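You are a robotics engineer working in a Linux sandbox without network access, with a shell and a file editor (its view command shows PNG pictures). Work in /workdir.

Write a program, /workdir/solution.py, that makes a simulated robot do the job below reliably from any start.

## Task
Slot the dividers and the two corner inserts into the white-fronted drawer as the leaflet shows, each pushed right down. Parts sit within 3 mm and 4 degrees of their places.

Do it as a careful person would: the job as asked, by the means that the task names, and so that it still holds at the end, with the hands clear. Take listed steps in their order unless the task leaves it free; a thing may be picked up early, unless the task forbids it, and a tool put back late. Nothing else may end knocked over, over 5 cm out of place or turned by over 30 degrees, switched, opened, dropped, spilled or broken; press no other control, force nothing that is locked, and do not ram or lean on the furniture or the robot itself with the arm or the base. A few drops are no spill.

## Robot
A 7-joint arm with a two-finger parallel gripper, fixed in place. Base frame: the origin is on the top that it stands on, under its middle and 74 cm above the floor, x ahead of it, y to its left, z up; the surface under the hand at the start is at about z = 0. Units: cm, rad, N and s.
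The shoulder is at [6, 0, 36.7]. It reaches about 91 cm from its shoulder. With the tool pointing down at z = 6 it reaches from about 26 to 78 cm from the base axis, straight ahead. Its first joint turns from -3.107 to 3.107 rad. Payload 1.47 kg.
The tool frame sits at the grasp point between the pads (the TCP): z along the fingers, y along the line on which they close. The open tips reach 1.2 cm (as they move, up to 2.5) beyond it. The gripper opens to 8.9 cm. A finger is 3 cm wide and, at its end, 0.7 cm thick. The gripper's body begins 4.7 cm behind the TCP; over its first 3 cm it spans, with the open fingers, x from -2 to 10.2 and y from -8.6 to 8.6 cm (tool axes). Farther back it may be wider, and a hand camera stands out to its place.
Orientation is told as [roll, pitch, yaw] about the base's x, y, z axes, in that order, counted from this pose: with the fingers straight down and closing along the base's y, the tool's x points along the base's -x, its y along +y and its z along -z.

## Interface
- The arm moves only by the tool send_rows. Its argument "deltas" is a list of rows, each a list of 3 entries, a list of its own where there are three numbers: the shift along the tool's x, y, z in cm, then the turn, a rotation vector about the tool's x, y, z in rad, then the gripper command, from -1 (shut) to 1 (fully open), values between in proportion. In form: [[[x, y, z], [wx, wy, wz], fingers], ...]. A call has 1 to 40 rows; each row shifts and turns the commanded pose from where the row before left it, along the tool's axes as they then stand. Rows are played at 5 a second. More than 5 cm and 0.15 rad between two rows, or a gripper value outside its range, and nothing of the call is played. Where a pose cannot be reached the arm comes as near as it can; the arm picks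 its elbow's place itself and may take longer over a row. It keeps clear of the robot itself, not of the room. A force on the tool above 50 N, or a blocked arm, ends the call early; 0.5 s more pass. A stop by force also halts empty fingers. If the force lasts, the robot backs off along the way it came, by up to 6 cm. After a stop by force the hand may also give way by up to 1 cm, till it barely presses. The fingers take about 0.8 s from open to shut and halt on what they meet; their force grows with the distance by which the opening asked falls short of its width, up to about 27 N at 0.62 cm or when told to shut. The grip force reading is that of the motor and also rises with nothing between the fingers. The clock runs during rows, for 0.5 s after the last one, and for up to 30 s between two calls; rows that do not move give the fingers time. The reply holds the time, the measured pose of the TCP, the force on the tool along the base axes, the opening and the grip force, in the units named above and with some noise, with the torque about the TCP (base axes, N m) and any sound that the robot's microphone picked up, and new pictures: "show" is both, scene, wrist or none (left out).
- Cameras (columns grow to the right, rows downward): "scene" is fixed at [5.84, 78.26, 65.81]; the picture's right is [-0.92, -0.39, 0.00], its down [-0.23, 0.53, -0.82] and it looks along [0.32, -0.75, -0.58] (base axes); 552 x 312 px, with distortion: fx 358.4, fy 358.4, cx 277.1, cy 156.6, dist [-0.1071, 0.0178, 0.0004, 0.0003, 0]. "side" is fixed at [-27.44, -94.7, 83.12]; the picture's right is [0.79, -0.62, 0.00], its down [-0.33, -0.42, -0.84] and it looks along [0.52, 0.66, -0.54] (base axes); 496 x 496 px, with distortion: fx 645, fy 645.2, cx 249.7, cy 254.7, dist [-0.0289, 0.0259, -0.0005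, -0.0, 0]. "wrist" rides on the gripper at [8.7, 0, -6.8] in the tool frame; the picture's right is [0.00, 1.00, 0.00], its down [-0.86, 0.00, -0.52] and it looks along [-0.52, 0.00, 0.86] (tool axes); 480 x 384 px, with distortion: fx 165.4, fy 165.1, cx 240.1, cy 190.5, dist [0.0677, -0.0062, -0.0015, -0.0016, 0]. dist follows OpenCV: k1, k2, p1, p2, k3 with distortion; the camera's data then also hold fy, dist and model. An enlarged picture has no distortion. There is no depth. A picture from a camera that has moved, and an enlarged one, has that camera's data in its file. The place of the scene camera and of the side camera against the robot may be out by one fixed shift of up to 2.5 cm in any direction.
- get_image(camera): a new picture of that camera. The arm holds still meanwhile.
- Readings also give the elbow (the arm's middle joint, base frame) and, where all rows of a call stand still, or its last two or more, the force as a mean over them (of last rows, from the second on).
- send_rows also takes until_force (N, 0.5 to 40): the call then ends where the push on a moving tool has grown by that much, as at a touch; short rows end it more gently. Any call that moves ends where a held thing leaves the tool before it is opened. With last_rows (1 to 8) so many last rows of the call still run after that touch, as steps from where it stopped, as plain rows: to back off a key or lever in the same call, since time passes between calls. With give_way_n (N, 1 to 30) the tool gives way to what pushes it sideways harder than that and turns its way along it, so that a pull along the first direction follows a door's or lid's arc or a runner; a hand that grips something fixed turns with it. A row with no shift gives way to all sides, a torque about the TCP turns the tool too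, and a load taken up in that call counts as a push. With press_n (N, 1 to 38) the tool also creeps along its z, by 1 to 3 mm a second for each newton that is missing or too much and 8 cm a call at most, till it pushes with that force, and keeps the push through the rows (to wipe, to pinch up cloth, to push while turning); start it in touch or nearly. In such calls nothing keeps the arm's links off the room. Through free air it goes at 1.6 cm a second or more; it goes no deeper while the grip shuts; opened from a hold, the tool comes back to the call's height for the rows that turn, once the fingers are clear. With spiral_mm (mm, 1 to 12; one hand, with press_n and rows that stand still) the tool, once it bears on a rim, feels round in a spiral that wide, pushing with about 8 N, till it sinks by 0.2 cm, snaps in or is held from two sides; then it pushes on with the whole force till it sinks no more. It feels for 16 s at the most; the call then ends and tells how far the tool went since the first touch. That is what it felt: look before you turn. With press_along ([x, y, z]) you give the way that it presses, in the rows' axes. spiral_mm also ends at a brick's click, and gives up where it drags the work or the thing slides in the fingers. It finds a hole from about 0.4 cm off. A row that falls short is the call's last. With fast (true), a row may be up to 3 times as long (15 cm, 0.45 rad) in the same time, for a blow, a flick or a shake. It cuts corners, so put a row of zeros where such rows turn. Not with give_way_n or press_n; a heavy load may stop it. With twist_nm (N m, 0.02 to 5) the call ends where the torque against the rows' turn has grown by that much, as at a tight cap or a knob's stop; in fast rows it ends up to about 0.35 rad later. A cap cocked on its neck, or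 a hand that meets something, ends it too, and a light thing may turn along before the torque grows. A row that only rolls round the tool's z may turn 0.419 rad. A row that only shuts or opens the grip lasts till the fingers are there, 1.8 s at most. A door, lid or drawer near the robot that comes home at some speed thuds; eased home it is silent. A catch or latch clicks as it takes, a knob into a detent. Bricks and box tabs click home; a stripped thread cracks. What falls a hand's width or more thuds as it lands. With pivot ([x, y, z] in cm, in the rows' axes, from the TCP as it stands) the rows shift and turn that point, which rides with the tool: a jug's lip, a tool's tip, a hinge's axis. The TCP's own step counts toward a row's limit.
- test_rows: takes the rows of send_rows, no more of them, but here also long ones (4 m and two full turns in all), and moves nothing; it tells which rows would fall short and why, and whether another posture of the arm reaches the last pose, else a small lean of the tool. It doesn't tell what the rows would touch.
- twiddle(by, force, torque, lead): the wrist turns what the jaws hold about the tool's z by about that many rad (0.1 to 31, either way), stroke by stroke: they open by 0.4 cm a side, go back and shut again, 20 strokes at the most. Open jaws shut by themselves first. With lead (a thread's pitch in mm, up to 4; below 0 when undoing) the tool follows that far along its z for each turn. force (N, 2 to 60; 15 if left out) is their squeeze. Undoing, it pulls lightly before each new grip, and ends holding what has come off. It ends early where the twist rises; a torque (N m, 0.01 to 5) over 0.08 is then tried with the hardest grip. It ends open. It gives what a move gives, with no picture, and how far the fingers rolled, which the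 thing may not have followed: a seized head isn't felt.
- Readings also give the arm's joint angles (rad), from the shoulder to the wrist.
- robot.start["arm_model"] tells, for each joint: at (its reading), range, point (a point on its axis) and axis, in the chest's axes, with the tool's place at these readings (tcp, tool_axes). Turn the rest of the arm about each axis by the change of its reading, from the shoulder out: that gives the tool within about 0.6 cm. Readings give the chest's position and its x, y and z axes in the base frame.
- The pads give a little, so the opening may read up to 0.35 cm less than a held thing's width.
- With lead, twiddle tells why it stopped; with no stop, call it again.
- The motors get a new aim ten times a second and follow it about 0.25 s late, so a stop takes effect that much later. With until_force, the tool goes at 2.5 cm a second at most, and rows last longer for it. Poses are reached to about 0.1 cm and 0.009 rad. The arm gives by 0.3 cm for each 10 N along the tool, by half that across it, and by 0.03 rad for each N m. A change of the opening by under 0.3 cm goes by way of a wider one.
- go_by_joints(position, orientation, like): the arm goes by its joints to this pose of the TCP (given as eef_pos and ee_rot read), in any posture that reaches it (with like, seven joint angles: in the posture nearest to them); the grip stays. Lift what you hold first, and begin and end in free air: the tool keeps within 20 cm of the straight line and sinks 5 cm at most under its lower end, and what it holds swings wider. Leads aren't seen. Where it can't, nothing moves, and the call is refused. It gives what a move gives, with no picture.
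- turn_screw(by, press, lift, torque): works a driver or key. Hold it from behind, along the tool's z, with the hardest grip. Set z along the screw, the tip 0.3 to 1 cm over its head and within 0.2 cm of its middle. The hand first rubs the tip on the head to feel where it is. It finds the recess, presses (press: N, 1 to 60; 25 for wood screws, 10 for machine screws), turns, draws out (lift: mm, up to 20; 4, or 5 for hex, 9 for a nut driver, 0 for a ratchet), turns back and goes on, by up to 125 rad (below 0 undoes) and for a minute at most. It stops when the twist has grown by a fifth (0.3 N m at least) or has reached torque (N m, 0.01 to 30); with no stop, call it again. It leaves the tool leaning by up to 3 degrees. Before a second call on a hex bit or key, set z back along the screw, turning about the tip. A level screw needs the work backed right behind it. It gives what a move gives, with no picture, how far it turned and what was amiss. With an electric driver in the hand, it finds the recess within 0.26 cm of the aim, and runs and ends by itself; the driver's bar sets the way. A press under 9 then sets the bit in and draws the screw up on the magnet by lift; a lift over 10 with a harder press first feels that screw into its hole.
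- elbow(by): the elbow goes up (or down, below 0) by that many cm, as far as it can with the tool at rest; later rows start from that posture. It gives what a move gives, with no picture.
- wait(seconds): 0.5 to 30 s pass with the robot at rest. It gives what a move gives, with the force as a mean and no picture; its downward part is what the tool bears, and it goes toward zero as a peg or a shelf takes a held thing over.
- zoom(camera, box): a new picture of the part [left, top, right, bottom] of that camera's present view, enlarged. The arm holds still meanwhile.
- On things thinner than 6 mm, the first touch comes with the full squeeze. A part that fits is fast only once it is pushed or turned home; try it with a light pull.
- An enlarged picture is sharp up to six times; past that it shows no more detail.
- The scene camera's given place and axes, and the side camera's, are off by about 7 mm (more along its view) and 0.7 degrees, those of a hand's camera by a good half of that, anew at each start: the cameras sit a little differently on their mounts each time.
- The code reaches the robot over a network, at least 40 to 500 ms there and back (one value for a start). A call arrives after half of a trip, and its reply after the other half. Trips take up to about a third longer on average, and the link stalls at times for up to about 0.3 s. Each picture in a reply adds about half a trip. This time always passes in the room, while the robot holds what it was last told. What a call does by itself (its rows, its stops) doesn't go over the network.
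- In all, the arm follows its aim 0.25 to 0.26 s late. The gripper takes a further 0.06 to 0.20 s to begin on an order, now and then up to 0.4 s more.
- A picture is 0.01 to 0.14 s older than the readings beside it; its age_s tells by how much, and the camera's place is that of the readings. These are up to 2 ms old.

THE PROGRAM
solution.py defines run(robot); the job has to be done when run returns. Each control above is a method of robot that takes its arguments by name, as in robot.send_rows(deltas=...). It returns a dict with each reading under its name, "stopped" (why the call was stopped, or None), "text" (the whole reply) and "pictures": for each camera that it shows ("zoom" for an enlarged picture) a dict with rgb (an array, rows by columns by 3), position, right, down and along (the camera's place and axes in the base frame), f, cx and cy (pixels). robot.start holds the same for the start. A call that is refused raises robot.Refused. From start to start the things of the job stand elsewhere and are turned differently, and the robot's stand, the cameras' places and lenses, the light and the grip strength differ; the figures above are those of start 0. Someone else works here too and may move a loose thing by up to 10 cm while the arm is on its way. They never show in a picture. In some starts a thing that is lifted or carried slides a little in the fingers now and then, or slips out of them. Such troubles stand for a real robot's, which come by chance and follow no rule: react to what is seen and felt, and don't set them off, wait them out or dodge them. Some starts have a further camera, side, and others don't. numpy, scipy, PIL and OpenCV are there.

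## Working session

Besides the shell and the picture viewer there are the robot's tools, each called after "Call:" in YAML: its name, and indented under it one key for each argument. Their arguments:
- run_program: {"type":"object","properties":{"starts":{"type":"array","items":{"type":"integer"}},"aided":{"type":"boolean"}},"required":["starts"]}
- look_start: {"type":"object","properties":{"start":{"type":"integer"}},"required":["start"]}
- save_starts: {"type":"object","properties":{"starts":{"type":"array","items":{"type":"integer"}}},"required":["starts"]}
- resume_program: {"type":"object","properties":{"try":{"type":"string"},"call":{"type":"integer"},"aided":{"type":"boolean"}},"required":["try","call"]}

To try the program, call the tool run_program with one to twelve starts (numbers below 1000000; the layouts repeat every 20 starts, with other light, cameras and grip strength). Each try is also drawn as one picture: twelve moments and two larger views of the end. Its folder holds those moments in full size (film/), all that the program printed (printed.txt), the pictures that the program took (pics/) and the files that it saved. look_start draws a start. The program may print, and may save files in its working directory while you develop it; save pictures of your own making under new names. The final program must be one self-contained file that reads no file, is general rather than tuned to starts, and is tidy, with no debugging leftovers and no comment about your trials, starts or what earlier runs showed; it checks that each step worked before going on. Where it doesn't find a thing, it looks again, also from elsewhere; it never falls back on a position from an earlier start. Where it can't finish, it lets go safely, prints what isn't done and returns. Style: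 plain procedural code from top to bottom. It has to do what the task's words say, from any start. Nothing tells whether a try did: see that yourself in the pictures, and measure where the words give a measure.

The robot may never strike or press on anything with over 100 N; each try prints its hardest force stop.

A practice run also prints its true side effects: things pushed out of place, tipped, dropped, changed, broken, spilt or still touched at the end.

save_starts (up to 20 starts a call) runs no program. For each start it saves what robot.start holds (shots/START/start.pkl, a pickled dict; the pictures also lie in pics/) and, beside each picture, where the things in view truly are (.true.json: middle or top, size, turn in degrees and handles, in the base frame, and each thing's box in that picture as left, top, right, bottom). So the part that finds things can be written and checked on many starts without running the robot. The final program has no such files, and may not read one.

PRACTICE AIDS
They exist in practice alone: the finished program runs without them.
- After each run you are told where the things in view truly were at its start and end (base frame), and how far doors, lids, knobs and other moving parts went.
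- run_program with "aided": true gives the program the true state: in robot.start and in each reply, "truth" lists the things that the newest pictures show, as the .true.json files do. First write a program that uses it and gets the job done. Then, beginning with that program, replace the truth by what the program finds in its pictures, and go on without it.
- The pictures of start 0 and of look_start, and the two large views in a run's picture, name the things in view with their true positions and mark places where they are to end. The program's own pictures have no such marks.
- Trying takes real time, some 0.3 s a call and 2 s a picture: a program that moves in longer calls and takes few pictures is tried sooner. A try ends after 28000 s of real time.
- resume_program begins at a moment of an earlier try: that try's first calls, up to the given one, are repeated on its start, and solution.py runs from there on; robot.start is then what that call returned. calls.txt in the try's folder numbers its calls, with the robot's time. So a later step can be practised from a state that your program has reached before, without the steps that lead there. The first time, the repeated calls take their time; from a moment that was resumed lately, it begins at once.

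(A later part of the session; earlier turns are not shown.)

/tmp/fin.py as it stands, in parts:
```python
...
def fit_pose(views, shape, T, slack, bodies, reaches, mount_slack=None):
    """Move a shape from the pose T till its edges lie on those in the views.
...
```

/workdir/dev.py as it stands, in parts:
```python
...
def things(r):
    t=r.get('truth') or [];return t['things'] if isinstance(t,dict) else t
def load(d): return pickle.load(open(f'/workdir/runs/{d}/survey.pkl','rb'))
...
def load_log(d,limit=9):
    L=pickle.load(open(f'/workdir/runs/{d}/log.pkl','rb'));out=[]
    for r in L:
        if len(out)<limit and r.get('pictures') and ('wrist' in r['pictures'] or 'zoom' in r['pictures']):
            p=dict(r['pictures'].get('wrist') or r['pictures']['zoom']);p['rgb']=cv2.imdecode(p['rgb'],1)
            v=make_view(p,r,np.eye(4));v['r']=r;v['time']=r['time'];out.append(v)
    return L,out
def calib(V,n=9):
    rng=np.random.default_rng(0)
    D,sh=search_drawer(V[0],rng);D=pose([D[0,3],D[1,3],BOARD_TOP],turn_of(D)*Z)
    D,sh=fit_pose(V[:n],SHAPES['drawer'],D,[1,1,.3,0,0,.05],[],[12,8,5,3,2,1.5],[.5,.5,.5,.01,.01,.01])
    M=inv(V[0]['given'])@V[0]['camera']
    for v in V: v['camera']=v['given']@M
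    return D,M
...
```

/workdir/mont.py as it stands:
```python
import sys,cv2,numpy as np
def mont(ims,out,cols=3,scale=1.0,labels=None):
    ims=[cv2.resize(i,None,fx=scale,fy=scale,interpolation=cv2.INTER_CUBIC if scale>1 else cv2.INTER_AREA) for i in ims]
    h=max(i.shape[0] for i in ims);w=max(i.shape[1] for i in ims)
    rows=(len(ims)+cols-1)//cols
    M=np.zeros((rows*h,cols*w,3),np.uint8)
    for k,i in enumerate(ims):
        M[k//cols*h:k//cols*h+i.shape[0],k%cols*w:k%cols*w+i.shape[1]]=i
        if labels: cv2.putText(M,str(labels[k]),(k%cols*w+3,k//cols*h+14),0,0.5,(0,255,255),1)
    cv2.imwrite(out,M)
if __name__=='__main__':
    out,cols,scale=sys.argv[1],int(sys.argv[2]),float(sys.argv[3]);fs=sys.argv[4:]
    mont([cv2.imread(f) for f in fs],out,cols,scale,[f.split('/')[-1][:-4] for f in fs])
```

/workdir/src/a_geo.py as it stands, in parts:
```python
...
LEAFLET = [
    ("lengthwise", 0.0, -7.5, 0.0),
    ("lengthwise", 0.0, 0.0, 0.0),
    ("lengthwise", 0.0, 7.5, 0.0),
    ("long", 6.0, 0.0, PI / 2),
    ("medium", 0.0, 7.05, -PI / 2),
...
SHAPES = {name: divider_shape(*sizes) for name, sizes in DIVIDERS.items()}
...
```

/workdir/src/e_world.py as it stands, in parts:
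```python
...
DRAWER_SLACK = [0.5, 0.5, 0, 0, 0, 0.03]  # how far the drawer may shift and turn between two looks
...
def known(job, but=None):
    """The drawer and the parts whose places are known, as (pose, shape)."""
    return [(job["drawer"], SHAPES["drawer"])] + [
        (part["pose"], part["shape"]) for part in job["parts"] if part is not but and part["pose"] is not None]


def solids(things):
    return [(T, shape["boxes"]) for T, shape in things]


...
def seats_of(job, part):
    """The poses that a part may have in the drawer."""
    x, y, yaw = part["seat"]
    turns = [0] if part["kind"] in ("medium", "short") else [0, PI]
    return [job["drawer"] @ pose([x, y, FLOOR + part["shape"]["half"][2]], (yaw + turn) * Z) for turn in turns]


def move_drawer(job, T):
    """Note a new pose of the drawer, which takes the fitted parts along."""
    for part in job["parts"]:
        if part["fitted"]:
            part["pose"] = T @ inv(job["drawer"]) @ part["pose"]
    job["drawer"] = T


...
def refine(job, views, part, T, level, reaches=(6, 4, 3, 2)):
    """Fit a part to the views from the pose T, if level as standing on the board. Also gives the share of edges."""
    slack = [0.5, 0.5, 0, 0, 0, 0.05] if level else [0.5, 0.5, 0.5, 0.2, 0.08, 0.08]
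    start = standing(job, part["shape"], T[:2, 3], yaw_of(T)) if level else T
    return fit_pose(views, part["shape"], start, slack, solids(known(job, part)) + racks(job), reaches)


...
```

Call:
run_program:
  starts: [68,69,70,71,72,73,74,75,76,77,78,79]
  aided: false

```text
start 68: the program ran to its end; ended at 606 s after 305 calls; force stops 0; side effects: none; picture: runs/028_start68/film.png
truly, at the start (base frame, cm): lengthwise divider middle [33.5, 24.8, 3.7], turned 0.0 degrees; lengthwise divider middle [33.5, 30.0, 3.7], turned 0.0 degrees; lengthwise divider middle [33.5, 35.2, 3.7], turned 0.0 degrees; long cross divider middle [33.5, -20.8, 3.7], turned 0.0 degrees; medium cross divider middle [26.7, -26.0, 3.7], turned 0.0 degrees; medium cross divider middle [26.7, -31.2, 3.7], turned 0.0 degrees; short cross divider middle [44.0, -26.0, 3.7], turned 0.0 degrees; short cross divider middle [44.0, -31.2, 3.7], turned 0.0 degrees; corner insert middle [42.8, 42.9, 4.0], turned -70.0 degrees; corner insert middle [38.5, -38.2, 4.0], turned 0.0 degrees; maple drawer box middle [33.4, 2.0, 5.0], turned -90.0 degrees; crew t-shirt middle [23.0, 61.7, 4.6]; drawer job board middle [33.5, 2.0, 1.0], turned -90.0 degrees
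truly, at the end (base frame, cm): lengthwise divider middle [34.3, -5.5, 4.5], turned 0.0 degrees; lengthwise divider middle [34.3, 2.0, 4.5], turned 0.0 degrees; lengthwise divider middle [34.3, 9.5, 4.5], turned 0.0 degrees; long cross divider middle [40.3, 2.0, 4.5], turned 90.0 degrees; medium cross divider middle [34.3, 9.0, 4.5], turned -90.0 degrees; medium cross divider middle [28.3, -5.1, 4.5], turned 90.0 degrees; short cross divider middle [28.3, 12.9, 4.5], turned -90.0 degrees; short cross divider middle [34.3, -8.8, 4.5], turned 90.0 degrees; corner insert middle [43.5, 13.5, 4.8], turned -89.0 degrees; corner insert middle [43.5, -9.4, 4.8], turned 90.0 degrees; maple drawer box middle [33.5, 2.0, 5.0], turned -90.0 degrees; drawer job board middle [33.5, 2.0, 1.0], turned -90.0 degrees; drawer leaflet middle [62.1, 2.5, 13.3], turned -89.0 degrees

start 69: the program ran to its end; ended at 698 s after 317 calls; force stops 0; side effects: none; picture: runs/028_start69/film.png
truly, at the start (base frame, cm): lengthwise divider middle [33.5, 24.8, 3.7], turned 0.0 degrees; lengthwise divider middle [33.5, 30.0, 3.7], turned 0.0 degrees; lengthwise divider middle [33.5, 35.2, 3.7], turned 0.0 degrees; long cross divider middle [33.5, -20.8, 3.7], turned 0.0 degrees; medium cross divider middle [26.7, -26.0, 3.7], turned 0.0 degrees; medium cross divider middle [26.7, -31.2, 3.7], turned 0.0 degrees; short cross divider middle [44.0, -26.0, 3.7], turned 0.0 degrees; short cross divider middle [44.0, -31.2, 3.7], turned 0.0 degrees; corner insert middle [45.4, 41.5, 4.0], turned 154.0 degrees; corner insert middle [35.6, -36.9, 4.0], turned -151.0 degrees; drawer leaflet middle [62.1, 2.5, 13.3], turned -90.0 degrees; maple drawer box middle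 [33.4, 2.0, 5.0], turned -90.0 degrees; drawer job board middle [33.5, 2.0, 1.0], turned -90.0 degrees
truly, at the end (base frame, cm): lengthwise divider middle [34.4, -5.5, 4.5], turned 0.0 degrees; lengthwise divider middle [34.4, 2.0, 4.5], turned 0.0 degrees; lengthwise divider middle [34.3, 9.5, 4.5], turned 0.0 degrees; long cross divider middle [40.3, 2.0, 4.5], turned 90.0 degrees; medium cross divider middle [34.4, 9.0, 4.5], turned -90.0 degrees; medium cross divider middle [28.4, -5.0, 4.5], turned 90.0 degrees; short cross divider middle [28.3, 12.8, 4.5], turned -90.0 degrees; short cross divider middle [34.4, -8.8, 4.5], turned 90.0 degrees; corner insert middle [43.5, 13.3, 4.8], turned 89.0 degrees; corner insert middle [43.3, -9.3, 4.8], turned -90.0 degrees; maple drawer box middle [33.5, 2.0, 5.0], turned -90.0 degrees; drawer leaflet middle [62.1, 2.5, 13.3], turned -90.0 degrees; drawer job board middle [33.5, 2.0, 1.0], turned -90.0 degrees

start 70: the program ran to its end; ended at 931 s after 441 calls; force stops 0; side effects: none; picture: runs/028_start70/film.png
truly, at the start (base frame, cm): lengthwise divider middle [33.5, 4.8, 3.7], turned 0.0 degrees; lengthwise divider middle [33.5, 10.0, 3.7], turned 0.0 degrees; lengthwise divider middle [33.5, 15.2, 3.7], turned 0.0 degrees; long cross divider middle [33.5, -40.8, 3.7], turned 0.0 degrees; medium cross divider middle [26.7, -46.0, 3.7], turned 0.0 degrees; medium cross divider middle [26.7, -51.2, 3.7], turned 0.0 degrees; short cross divider middle [44.0, -46.0, 3.7], turned 0.0 degrees; short cross divider middle [44.0, -51.2, 3.7], turned 0.0 degrees; corner insert middle [35.2, 21.9, 4.0], turned 26.0 degrees; corner insert middle [36.2, -59.2, 4.0], turned -171.0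 degrees; drawer leaflet middle [61.8, -18.0, 13.3], turned -90.0 degrees; maple drawer box middle [33.4, -18.0, 5.0], turned -90.0 degrees; drawer job board middle [33.5, -18.0, 1.0], turned -90.0 degrees
truly, at the end (base frame, cm): lengthwise divider middle [34.3, -25.5, 4.5], turned 0.0 degrees; lengthwise divider middle [34.4, -18.0, 4.5], turned 0.0 degrees; lengthwise divider middle [34.4, -10.4, 4.5], turned 0.0 degrees; long cross divider middle [40.3, -18.0, 4.5], turned 90.0 degrees; medium cross divider middle [34.4, -10.9, 4.5], turned -90.0 degrees; medium cross divider middle [28.4, -25.0, 4.5], turned 90.0 degrees; short cross divider middle [28.3, -7.1, 4.5], turned -90.0 degrees; short cross divider middle [34.3, -28.8, 4.5], turned 90.0 degrees; corner insert middle [43.5, -6.5, 4.8], turned -91.0 degrees; corner insert middle [43.6, -29.2, 4.8], turned -90.0 degrees; maple drawer box middle [33.5, -18.0, 5.0], turned -90.0 degrees; drawer job board middle [33.5, -18.0, 1.0], turned -90.0 degrees; drawer leaflet middle [61.8, -18.0, 13.3], turned -90.0 degrees

start 71: the program ran to its end; ended at 581 s after 298 calls; force stops 0; side effects: none; picture: runs/028_start71/film.png
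truly, at the start (base frame, cm): lengthwise divider middle [33.5, 14.8, 3.7], turned 0.0 degrees; lengthwise divider middle [33.5, 20.0, 3.7], turned 0.0 degrees; lengthwise divider middle [33.5, 25.2, 3.7], turned 0.0 degrees; long cross divider middle [33.5, -30.8, 3.7], turned 0.0 degrees; medium cross divider middle [26.7, -36.0, 3.7], turned 0.0 degrees; medium cross divider middle [26.7, -41.2, 3.7], turned 0.0 degrees; short cross divider middle [44.0, -36.0, 3.7], turned 0.0 degrees; short cross divider middle [44.0, -41.2, 3.7], turned 0.0 degrees; corner insert middle [36.2, 31.7, 4.0], turned 73.0 degrees; corner insert middle [40.6, -47.4, 4.0], turned 13.0 degrees; maple drawer box middle [33.5, -8.0, 5.0], turned -90.0 degrees; drawer job board middle [33.5, -8.0, 1.0], turned -90.0 degrees
truly, at the end (base frame, cm): lengthwise divider middle [34.4, -15.5, 4.5], turned 0.0 degrees; lengthwise divider middle [34.4, -8.0, 4.5], turned 0.0 degrees; lengthwise divider middle [34.3, -0.4, 4.5], turned 0.0 degrees; long cross divider middle [40.3, -8.0, 4.5], turned 90.0 degrees; medium cross divider middle [34.3, -0.9, 4.5], turned -90.0 degrees; medium cross divider middle [28.3, -15.0, 4.5], turned 90.0 degrees; short cross divider middle [28.3, 2.8, 4.5], turned -90.0 degrees; short cross divider middle [34.4, -18.8, 4.5], turned 89.0 degrees; corner insert middle [43.6, 3.5, 4.8], turned 90.0 degrees; corner insert middle [43.5, -19.5, 4.8], turned 91.0 degrees; maple drawer box middle [33.5, -8.0, 5.0], turned -90.0 degrees; drawer job board middle [33.5, -8.0, 1.0], turned -90.0 degrees; drawer leaflet middle [62.5, -8.8, 13.3], turned -91.0 degrees

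start 72: the program ran to its end; ended at 986 s after 415 calls; force stops 0; side effects: none; picture: runs/028_start72/film.png
truly, at the start (base frame, cm): lengthwise divider middle [33.5, 19.8, 3.7], turned 0.0 degrees; lengthwise divider middle [33.5, 25.0, 3.7], turned 0.0 degrees; lengthwise divider middle [33.5, 30.2, 3.7], turned 0.0 degrees; long cross divider middle [33.5, -25.8, 3.7], turned 0.0 degrees; medium cross divider middle [26.7, -31.0, 3.7], turned 0.0 degrees; medium cross divider middle [26.7, -36.2, 3.7], turned 0.0 degrees; short cross divider middle [44.0, -31.0, 3.7], turned 0.0 degrees; short cross divider middle [44.0, -36.2, 3.7], turned 0.0 degrees; corner insert middle [36.2, 38.6, 4.0], turned -167.0 degrees; corner insert middle [36.9, -41.5, 4.0], turned 161.0 degrees; drawer leaflet middle [62.4, -4.3, 13.3], turned -89.0 degrees; maple drawer box middle [33.5, -3.0, 5.0], turned -90.0 degrees; drawer job board middle [33.5, -3.0, 1.0], turned -90.0 degrees
truly, at the end (base frame, cm): lengthwise divider middle [34.3, -10.5, 4.5], turned 0.0 degrees; lengthwise divider middle [34.4, -3.0, 4.5], turned 0.0 degrees; lengthwise divider middle [34.4, 4.5, 4.5], turned 0.0 degrees; long cross divider middle [40.3, -3.0, 4.5], turned 90.0 degrees; medium cross divider middle [34.4, 4.0, 4.5], turned -90.0 degrees; medium cross divider middle [28.3, -10.1, 4.5], turned 90.0 degrees; short cross divider middle [28.4, 7.8, 4.5], turned -90.0 degrees; short cross divider middle [34.4, -13.8, 4.5], turned 90.0 degrees; corner insert middle [43.6, 8.3, 4.8], turned -90.0 degrees; corner insert middle [43.3, -14.2, 4.8], turned -90.0 degrees; maple drawer box middle [33.5, -3.0, 5.0], turned -90.0 degrees; drawer job board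 middle [33.5, -3.0, 1.0], turned -90.0 degrees; drawer leaflet middle [62.4, -4.3, 13.3], turned -89.0 degrees

start 73: the program ran to its end; ended at 1281 s after 591 calls; force stops 0; side effects: none; picture: runs/028_start73/film.png
truly, at the start (base frame, cm): lengthwise divider middle [33.5, 14.8, 3.7], turned 0.0 degrees; lengthwise divider middle [33.5, 20.0, 3.7], turned 0.0 degrees; lengthwise divider middle [33.5, 25.2, 3.7], turned 0.0 degrees; long cross divider middle [33.5, -30.8, 3.7], turned 0.0 degrees; medium cross divider middle [26.7, -36.0, 3.7], turned 0.0 degrees; medium cross divider middle [26.7, -41.2, 3.7], turned 0.0 degrees; short cross divider middle [44.0, -36.0, 3.7], turned 0.0 degrees; short cross divider middle [44.0, -41.2, 3.7], turned 0.0 degrees; corner insert middle [45.8, 32.2, 4.0], turned 48.0 degrees; corner insert middle [38.7, -49.2, 4.0], turned -44.0 degrees; crew t-shirt middle [50.9, 55.3, 4.6]; washing tray middle [37.0, 53.5, 2.5], turned -90.0 degrees; drawer leaflet middle [62.3, -7.5, 13.3], turned -89.0 degrees; crew t-shirt middle [23.0, 51.7, 4.6]; maple drawer box middle [33.5, -8.0, 5.0], turned -90.0 degrees
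truly, at the end (base frame, cm): lengthwise divider middle [34.3, -15.5, 4.5], turned 0.0 degrees; lengthwise divider middle [34.3, -8.0, 4.5], turned 0.0 degrees; lengthwise divider middle [34.3, -0.5, 4.5], turned 0.0 degrees; long cross divider middle [40.3, -8.0, 4.5], turned 90.0 degrees; medium cross divider middle [34.3, -0.9, 4.5], turned -90.0 degrees; medium cross divider middle [28.3, -15.0, 4.5], turned 90.0 degrees; short cross divider middle [28.3, 2.8, 4.5], turned -90.0 degrees; short cross divider middle [34.3, -18.7, 4.5], turned 90.0 degrees; corner insert middle [43.6, 3.4, 4.8], turned 90.0 degrees; corner insert middle [43.5, -19.6, 4.8], turned 90.0 degrees; maple drawer box middle [33.5, -8.0, 5.0], turned -90.0 degrees; drawer job board middle [33.5, -8.0, 1.0], turned -90.0 degrees; drawer leaflet middle [62.3, -7.5, 13.3], turned -89.0 degrees

start 74: the program ran to its end; ended at 617 s after 297 calls; force stops 0; side effects: none; picture: runs/028_start74/film.png
truly, at the start (base frame, cm): lengthwise divider middle [33.5, 14.8, 3.7], turned 0.0 degrees; lengthwise divider middle [33.5, 20.0, 3.7], turned 0.0 degrees; lengthwise divider middle [33.5, 25.2, 3.7], turned 0.0 degrees; long cross divider middle [33.5, -30.8, 3.7], turned 0.0 degrees; medium cross divider middle [26.7, -36.0, 3.7], turned 0.0 degrees; medium cross divider middle [26.7, -41.2, 3.7], turned 0.0 degrees; short cross divider middle [44.0, -36.0, 3.7], turned 0.0 degrees; short cross divider middle [44.0, -41.2, 3.7], turned 0.0 degrees; corner insert middle [41.7, 30.9, 4.0], turned 85.0 degrees; corner insert middle [40.8, -50.0, 4.0], turned 12.0 degrees; maple drawer box middle [33.5, -8.0, 5.0], turned -90.0 degrees; drawer job board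 middle [33.5, -8.0, 1.0], turned -90.0 degrees; drawer leaflet middle [61.8, -8.0, 13.3], turned -90.0 degrees
truly, at the end (base frame, cm): lengthwise divider middle [34.3, -15.5, 4.5], turned 0.0 degrees; lengthwise divider middle [34.3, -8.0, 4.5], turned 0.0 degrees; lengthwise divider middle [34.3, -0.4, 4.5], turned 0.0 degrees; long cross divider middle [40.3, -7.9, 4.5], turned 90.0 degrees; medium cross divider middle [34.3, -0.9, 4.5], turned -90.0 degrees; medium cross divider middle [28.3, -15.0, 4.5], turned 90.0 degrees; short cross divider middle [28.4, 2.8, 4.5], turned -90.0 degrees; short cross divider middle [34.4, -18.7, 4.5], turned 90.0 degrees; corner insert middle [43.5, 3.4, 4.8], turned 91.0 degrees; corner insert middle [43.6, -19.2, 4.8], turned 91.0 degrees; maple drawer box middle [33.5, -8.0, 5.0], turned -90.0 degrees; drawer job board middle [33.5, -8.0, 1.0], turned -90.0 degrees; drawer leaflet middle [61.8, -8.0, 13.3], turned -90.0 degrees

start 75: the program ran to its end; ended at 722 s after 327 calls; force stops 0; side effects: none; picture: runs/028_start75/film.png
truly, at the start (base frame, cm): lengthwise divider middle [33.5, 14.8, 3.7], turned 0.0 degrees; lengthwise divider middle [33.5, 20.0, 3.7], turned 0.0 degrees; lengthwise divider middle [33.5, 25.2, 3.7], turned 0.0 degrees; long cross divider middle [33.5, -30.8, 3.7], turned 0.0 degrees; medium cross divider middle [26.7, -36.0, 3.7], turned 0.0 degrees; medium cross divider middle [26.7, -41.2, 3.7], turned 0.0 degrees; short cross divider middle [44.0, -36.0, 3.7], turned 0.0 degrees; short cross divider middle [44.0, -41.2, 3.7], turned 0.0 degrees; corner insert middle [37.0, 31.5, 4.0], turned 47.0 degrees; corner insert middle [38.5, -48.2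, 4.0], turned 0.0 degrees; drawer leaflet middle [61.8, -8.0, 13.3], turned -90.0 degrees; maple drawer box middle [33.5, -8.0, 5.0], turned -90.0 degrees; drawer job board middle [33.5, -8.0, 1.0], turned -90.0 degrees
truly, at the end (base frame, cm): lengthwise divider middle [34.3, -15.5, 4.5], turned 0.0 degrees; lengthwise divider middle [34.4, -8.0, 4.5], turned 0.0 degrees; lengthwise divider middle [34.4, -0.5, 4.5], turned 0.0 degrees; long cross divider middle [40.3, -8.0, 4.5], turned 90.0 degrees; medium cross divider middle [34.3, -0.9, 4.5], turned -90.0 degrees; medium cross divider middle [28.4, -15.0, 4.5], turned 90.0 degrees; short cross divider middle [28.3, 2.8, 4.5], turned -90.0 degrees; short cross divider middle [34.3, -18.8, 4.5], turned 90.0 degrees; corner insert middle [43.5, 3.4, 4.8], turned -90.0 degrees; corner insert middle [43.5, -19.2, 4.8], turned 90.0 degrees; maple drawer box middle [33.5, -8.0, 5.0], turned -90.0 degrees; drawer job board middle [33.5, -8.0, 1.0], turned -90.0 degrees; drawer leaflet middle [61.8, -8.0, 13.3], turned -90.0 degrees

start 76: the program ran to its end; ended at 803 s after 388 calls; force stops 0; side effects: none; picture: runs/028_start76/film.png
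truly, at the start (base frame, cm): lengthwise divider middle [33.5, 14.8, 3.7], turned 0.0 degrees; lengthwise divider middle [33.5, 20.0, 3.7], turned 0.0 degrees; lengthwise divider middle [33.5, 25.2, 3.7], turned 0.0 degrees; long cross divider middle [33.5, -30.8, 3.7], turned 0.0 degrees; medium cross divider middle [26.7, -36.0, 3.7], turned 0.0 degrees; medium cross divider middle [26.7, -41.2, 3.7], turned 0.0 degrees; short cross divider middle [44.0, -36.0, 3.7], turned 0.0 degrees; short cross divider middle [44.0, -41.2, 3.7], turned 0.0 degrees; corner insert middle [44.6, 31.6, 4.0], turned 131.0 degrees; corner insert middle [35.5, -49.2, 4.0], turned 17.0 degrees; maple drawer box middle [33.5, -8.0, 5.0], turned -90.0 degrees; drawer job board middle [33.5, -8.0, 1.0], turned -90.0 degrees
truly, at the end (base frame, cm): lengthwise divider middle [34.4, -15.5, 4.5], turned 0.0 degrees; lengthwise divider middle [34.4, -8.0, 4.5], turned 0.0 degrees; lengthwise divider middle [34.3, -0.5, 4.5], turned 0.0 degrees; long cross divider middle [40.4, -8.0, 4.5], turned 90.0 degrees; medium cross divider middle [34.3, -1.0, 4.5], turned -90.0 degrees; medium cross divider middle [28.4, -15.1, 4.5], turned 90.0 degrees; short cross divider middle [28.3, 2.8, 4.5], turned -90.0 degrees; short cross divider middle [34.4, -18.8, 4.5], turned 90.0 degrees; corner insert middle [43.5, 3.4, 4.8], turned 90.0 degrees; corner insert middle [43.4, -19.5, 4.8], turned -90.0 degrees; maple drawer box middle [33.5, -8.0, 5.0], turned -90.0 degrees; drawer job board middle [33.5, -8.0, 1.0], turned -90.0 degrees; drawer leaflet middle [62.0, -8.0, 13.3], turned -91.0 degrees

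start 77: the program ran to its end; ended at 730 s after 358 calls; force stops 0; side effects: none; picture: runs/028_start77/film.png
truly, at the start (base frame, cm): lengthwise divider middle [33.5, 9.8, 3.7], turned 0.0 degrees; lengthwise divider middle [33.5, 15.0, 3.7], turned 0.0 degrees; lengthwise divider middle [33.5, 20.2, 3.7], turned 0.0 degrees; long cross divider middle [33.5, -35.8, 3.7], turned 0.0 degrees; medium cross divider middle [26.7, -41.0, 3.7], turned 0.0 degrees; medium cross divider middle [26.7, -46.2, 3.7], turned 0.0 degrees; short cross divider middle [44.0, -41.0, 3.7], turned 0.0 degrees; short cross divider middle [44.0, -46.2, 3.7], turned 0.0 degrees; corner insert middle [38.5, 27.2, 4.0], turned 0.0 degrees; corner insert middle [38.5, -53.2, 4.0], turned 0.0 degrees; drawer leaflet middle [61.8, -13.0, 13.3], turned -90.0 degrees; maple drawer box middle [33.4, -13.0, 5.0], turned -90.0 degrees; drawer job board middle [33.5, -13.0, 1.0], turned -90.0 degrees
truly, at the end (base frame, cm): lengthwise divider middle [34.3, -20.5, 4.5], turned 0.0 degrees; lengthwise divider middle [34.3, -13.0, 4.5], turned 0.0 degrees; lengthwise divider middle [34.3, -5.5, 4.5], turned 0.0 degrees; long cross divider middle [40.3, -13.0, 4.5], turned 90.0 degrees; medium cross divider middle [34.3, -5.9, 4.5], turned -90.0 degrees; medium cross divider middle [28.3, -20.0, 4.5], turned 90.0 degrees; short cross divider middle [28.3, -2.2, 4.5], turned -90.0 degrees; short cross divider middle [34.3, -23.8, 4.5], turned 90.0 degrees; corner insert middle [43.5, -1.7, 4.8], turned -90.0 degrees; corner insert middle [43.6, -24.3, 4.8], turned 90.0 degrees; maple drawer box middle [33.5, -13.0, 5.0], turned -90.0 degrees; drawer job board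 middle [33.5, -13.0, 1.0], turned -90.0 degrees; drawer leaflet middle [61.8, -13.0, 13.3], turned -90.0 degrees

start 78: the program ran to its end; ended at 595 s after 299 calls; force stops 0; side effects: none; picture: runs/028_start78/film.png
truly, at the start (base frame, cm): lengthwise divider middle [33.5, 14.8, 3.7], turned 0.0 degrees; lengthwise divider middle [33.5, 20.0, 3.7], turned 0.0 degrees; lengthwise divider middle [33.5, 25.2, 3.7], turned 0.0 degrees; long cross divider middle [33.5, -30.8, 3.7], turned 0.0 degrees; medium cross divider middle [26.7, -36.0, 3.7], turned 0.0 degrees; medium cross divider middle [26.7, -41.2, 3.7], turned 0.0 degrees; short cross divider middle [44.0, -36.0, 3.7], turned 0.0 degrees; short cross divider middle [44.0, -41.2, 3.7], turned 0.0 degrees; corner insert middle [38.5, 32.2, 4.0], turned 0.0 degrees; corner insert middle [38.5, -48.2, 4.0], turned 0.0 degrees; maple drawer box middle [33.5, -8.0, 5.0], turned -90.0 degrees; drawer job board middle [33.5, -8.0, 1.0], turned -90.0 degrees; drawer leaflet middle [61.8, -8.0, 13.3], turned -90.0 degrees
truly, at the end (base frame, cm): lengthwise divider middle [34.3, -15.5, 4.5], turned 0.0 degrees; lengthwise divider middle [34.3, -7.9, 4.5], turned 0.0 degrees; lengthwise divider middle [34.3, -0.4, 4.5], turned 0.0 degrees; long cross divider middle [40.3, -8.0, 4.5], turned 90.0 degrees; medium cross divider middle [34.3, -0.9, 4.5], turned -90.0 degrees; medium cross divider middle [28.3, -15.0, 4.5], turned 90.0 degrees; short cross divider middle [28.3, 2.9, 4.5], turned -90.0 degrees; short cross divider middle [34.3, -18.7, 4.5], turned 90.0 degrees; corner insert middle [43.5, 3.5, 4.8], turned -91.0 degrees; corner insert middle [43.6, -19.4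, 4.8], turned 90.0 degrees; maple drawer box middle [33.5, -8.0, 5.0], turned -90.0 degrees; drawer job board middle [33.5, -8.0, 1.0], turned -90.0 degrees; drawer leaflet middle [61.8, -8.0, 13.3], turned -90.0 degrees

start 79: the program ran to its end; ended at 855 s after 400 calls; force stops 0; side effects: none; picture: runs/028_start79/film.png
truly, at the start (base frame, cm): lengthwise divider middle [33.5, 4.8, 3.7], turned 0.0 degrees; lengthwise divider middle [33.5, 10.0, 3.7], turned 0.0 degrees; lengthwise divider middle [33.5, 15.2, 3.7], turned 0.0 degrees; long cross divider middle [33.5, -40.8, 3.7], turned 0.0 degrees; medium cross divider middle [26.7, -46.0, 3.7], turned 0.0 degrees; medium cross divider middle [26.7, -51.2, 3.7], turned 0.0 degrees; short cross divider middle [44.0, -46.0, 3.7], turned 0.0 degrees; short cross divider middle [44.0, -51.2, 3.7], turned 0.0 degrees; corner insert middle [37.9, 20.8, 4.0], turned -180.0 degrees; corner insert middle [38.5, -58.2, 4.0], turned 0.0 degrees; drawer leaflet middle [62.6, -19.2, 13.3], turned -89.0 degrees; maple drawer box middle [33.5, -18.0, 5.0], turned -90.0 degrees; drawer job board middle [33.5, -18.0, 1.0], turned -90.0 degrees
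truly, at the end (base frame, cm): lengthwise divider middle [34.3, -25.5, 4.5], turned 0.0 degrees; lengthwise divider middle [34.4, -18.0, 4.5], turned 0.0 degrees; lengthwise divider middle [34.3, -10.5, 4.5], turned 0.0 degrees; long cross divider middle [40.3, -18.0, 4.5], turned 90.0 degrees; medium cross divider middle [34.3, -11.0, 4.5], turned -90.0 degrees; medium cross divider middle [28.3, -25.1, 4.5], turned 90.0 degrees; short cross divider middle [28.3, -7.2, 4.5], turned -90.0 degrees; short cross divider middle [34.3, -28.8, 4.5], turned 90.0 degrees; corner insert middle [43.5, -6.8, 4.8], turned 90.0 degrees; corner insert middle [43.6, -29.5, 4.8], turned -90.0 degrees; maple drawer box middle [33.5, -18.0, 5.0], turned -90.0 degrees; drawer job board middle [33.5, -18.0, 1.0], turned -90.0 degrees; drawer leaflet middle [62.6, -19.2, 13.3], turned -89.0 degrees
```

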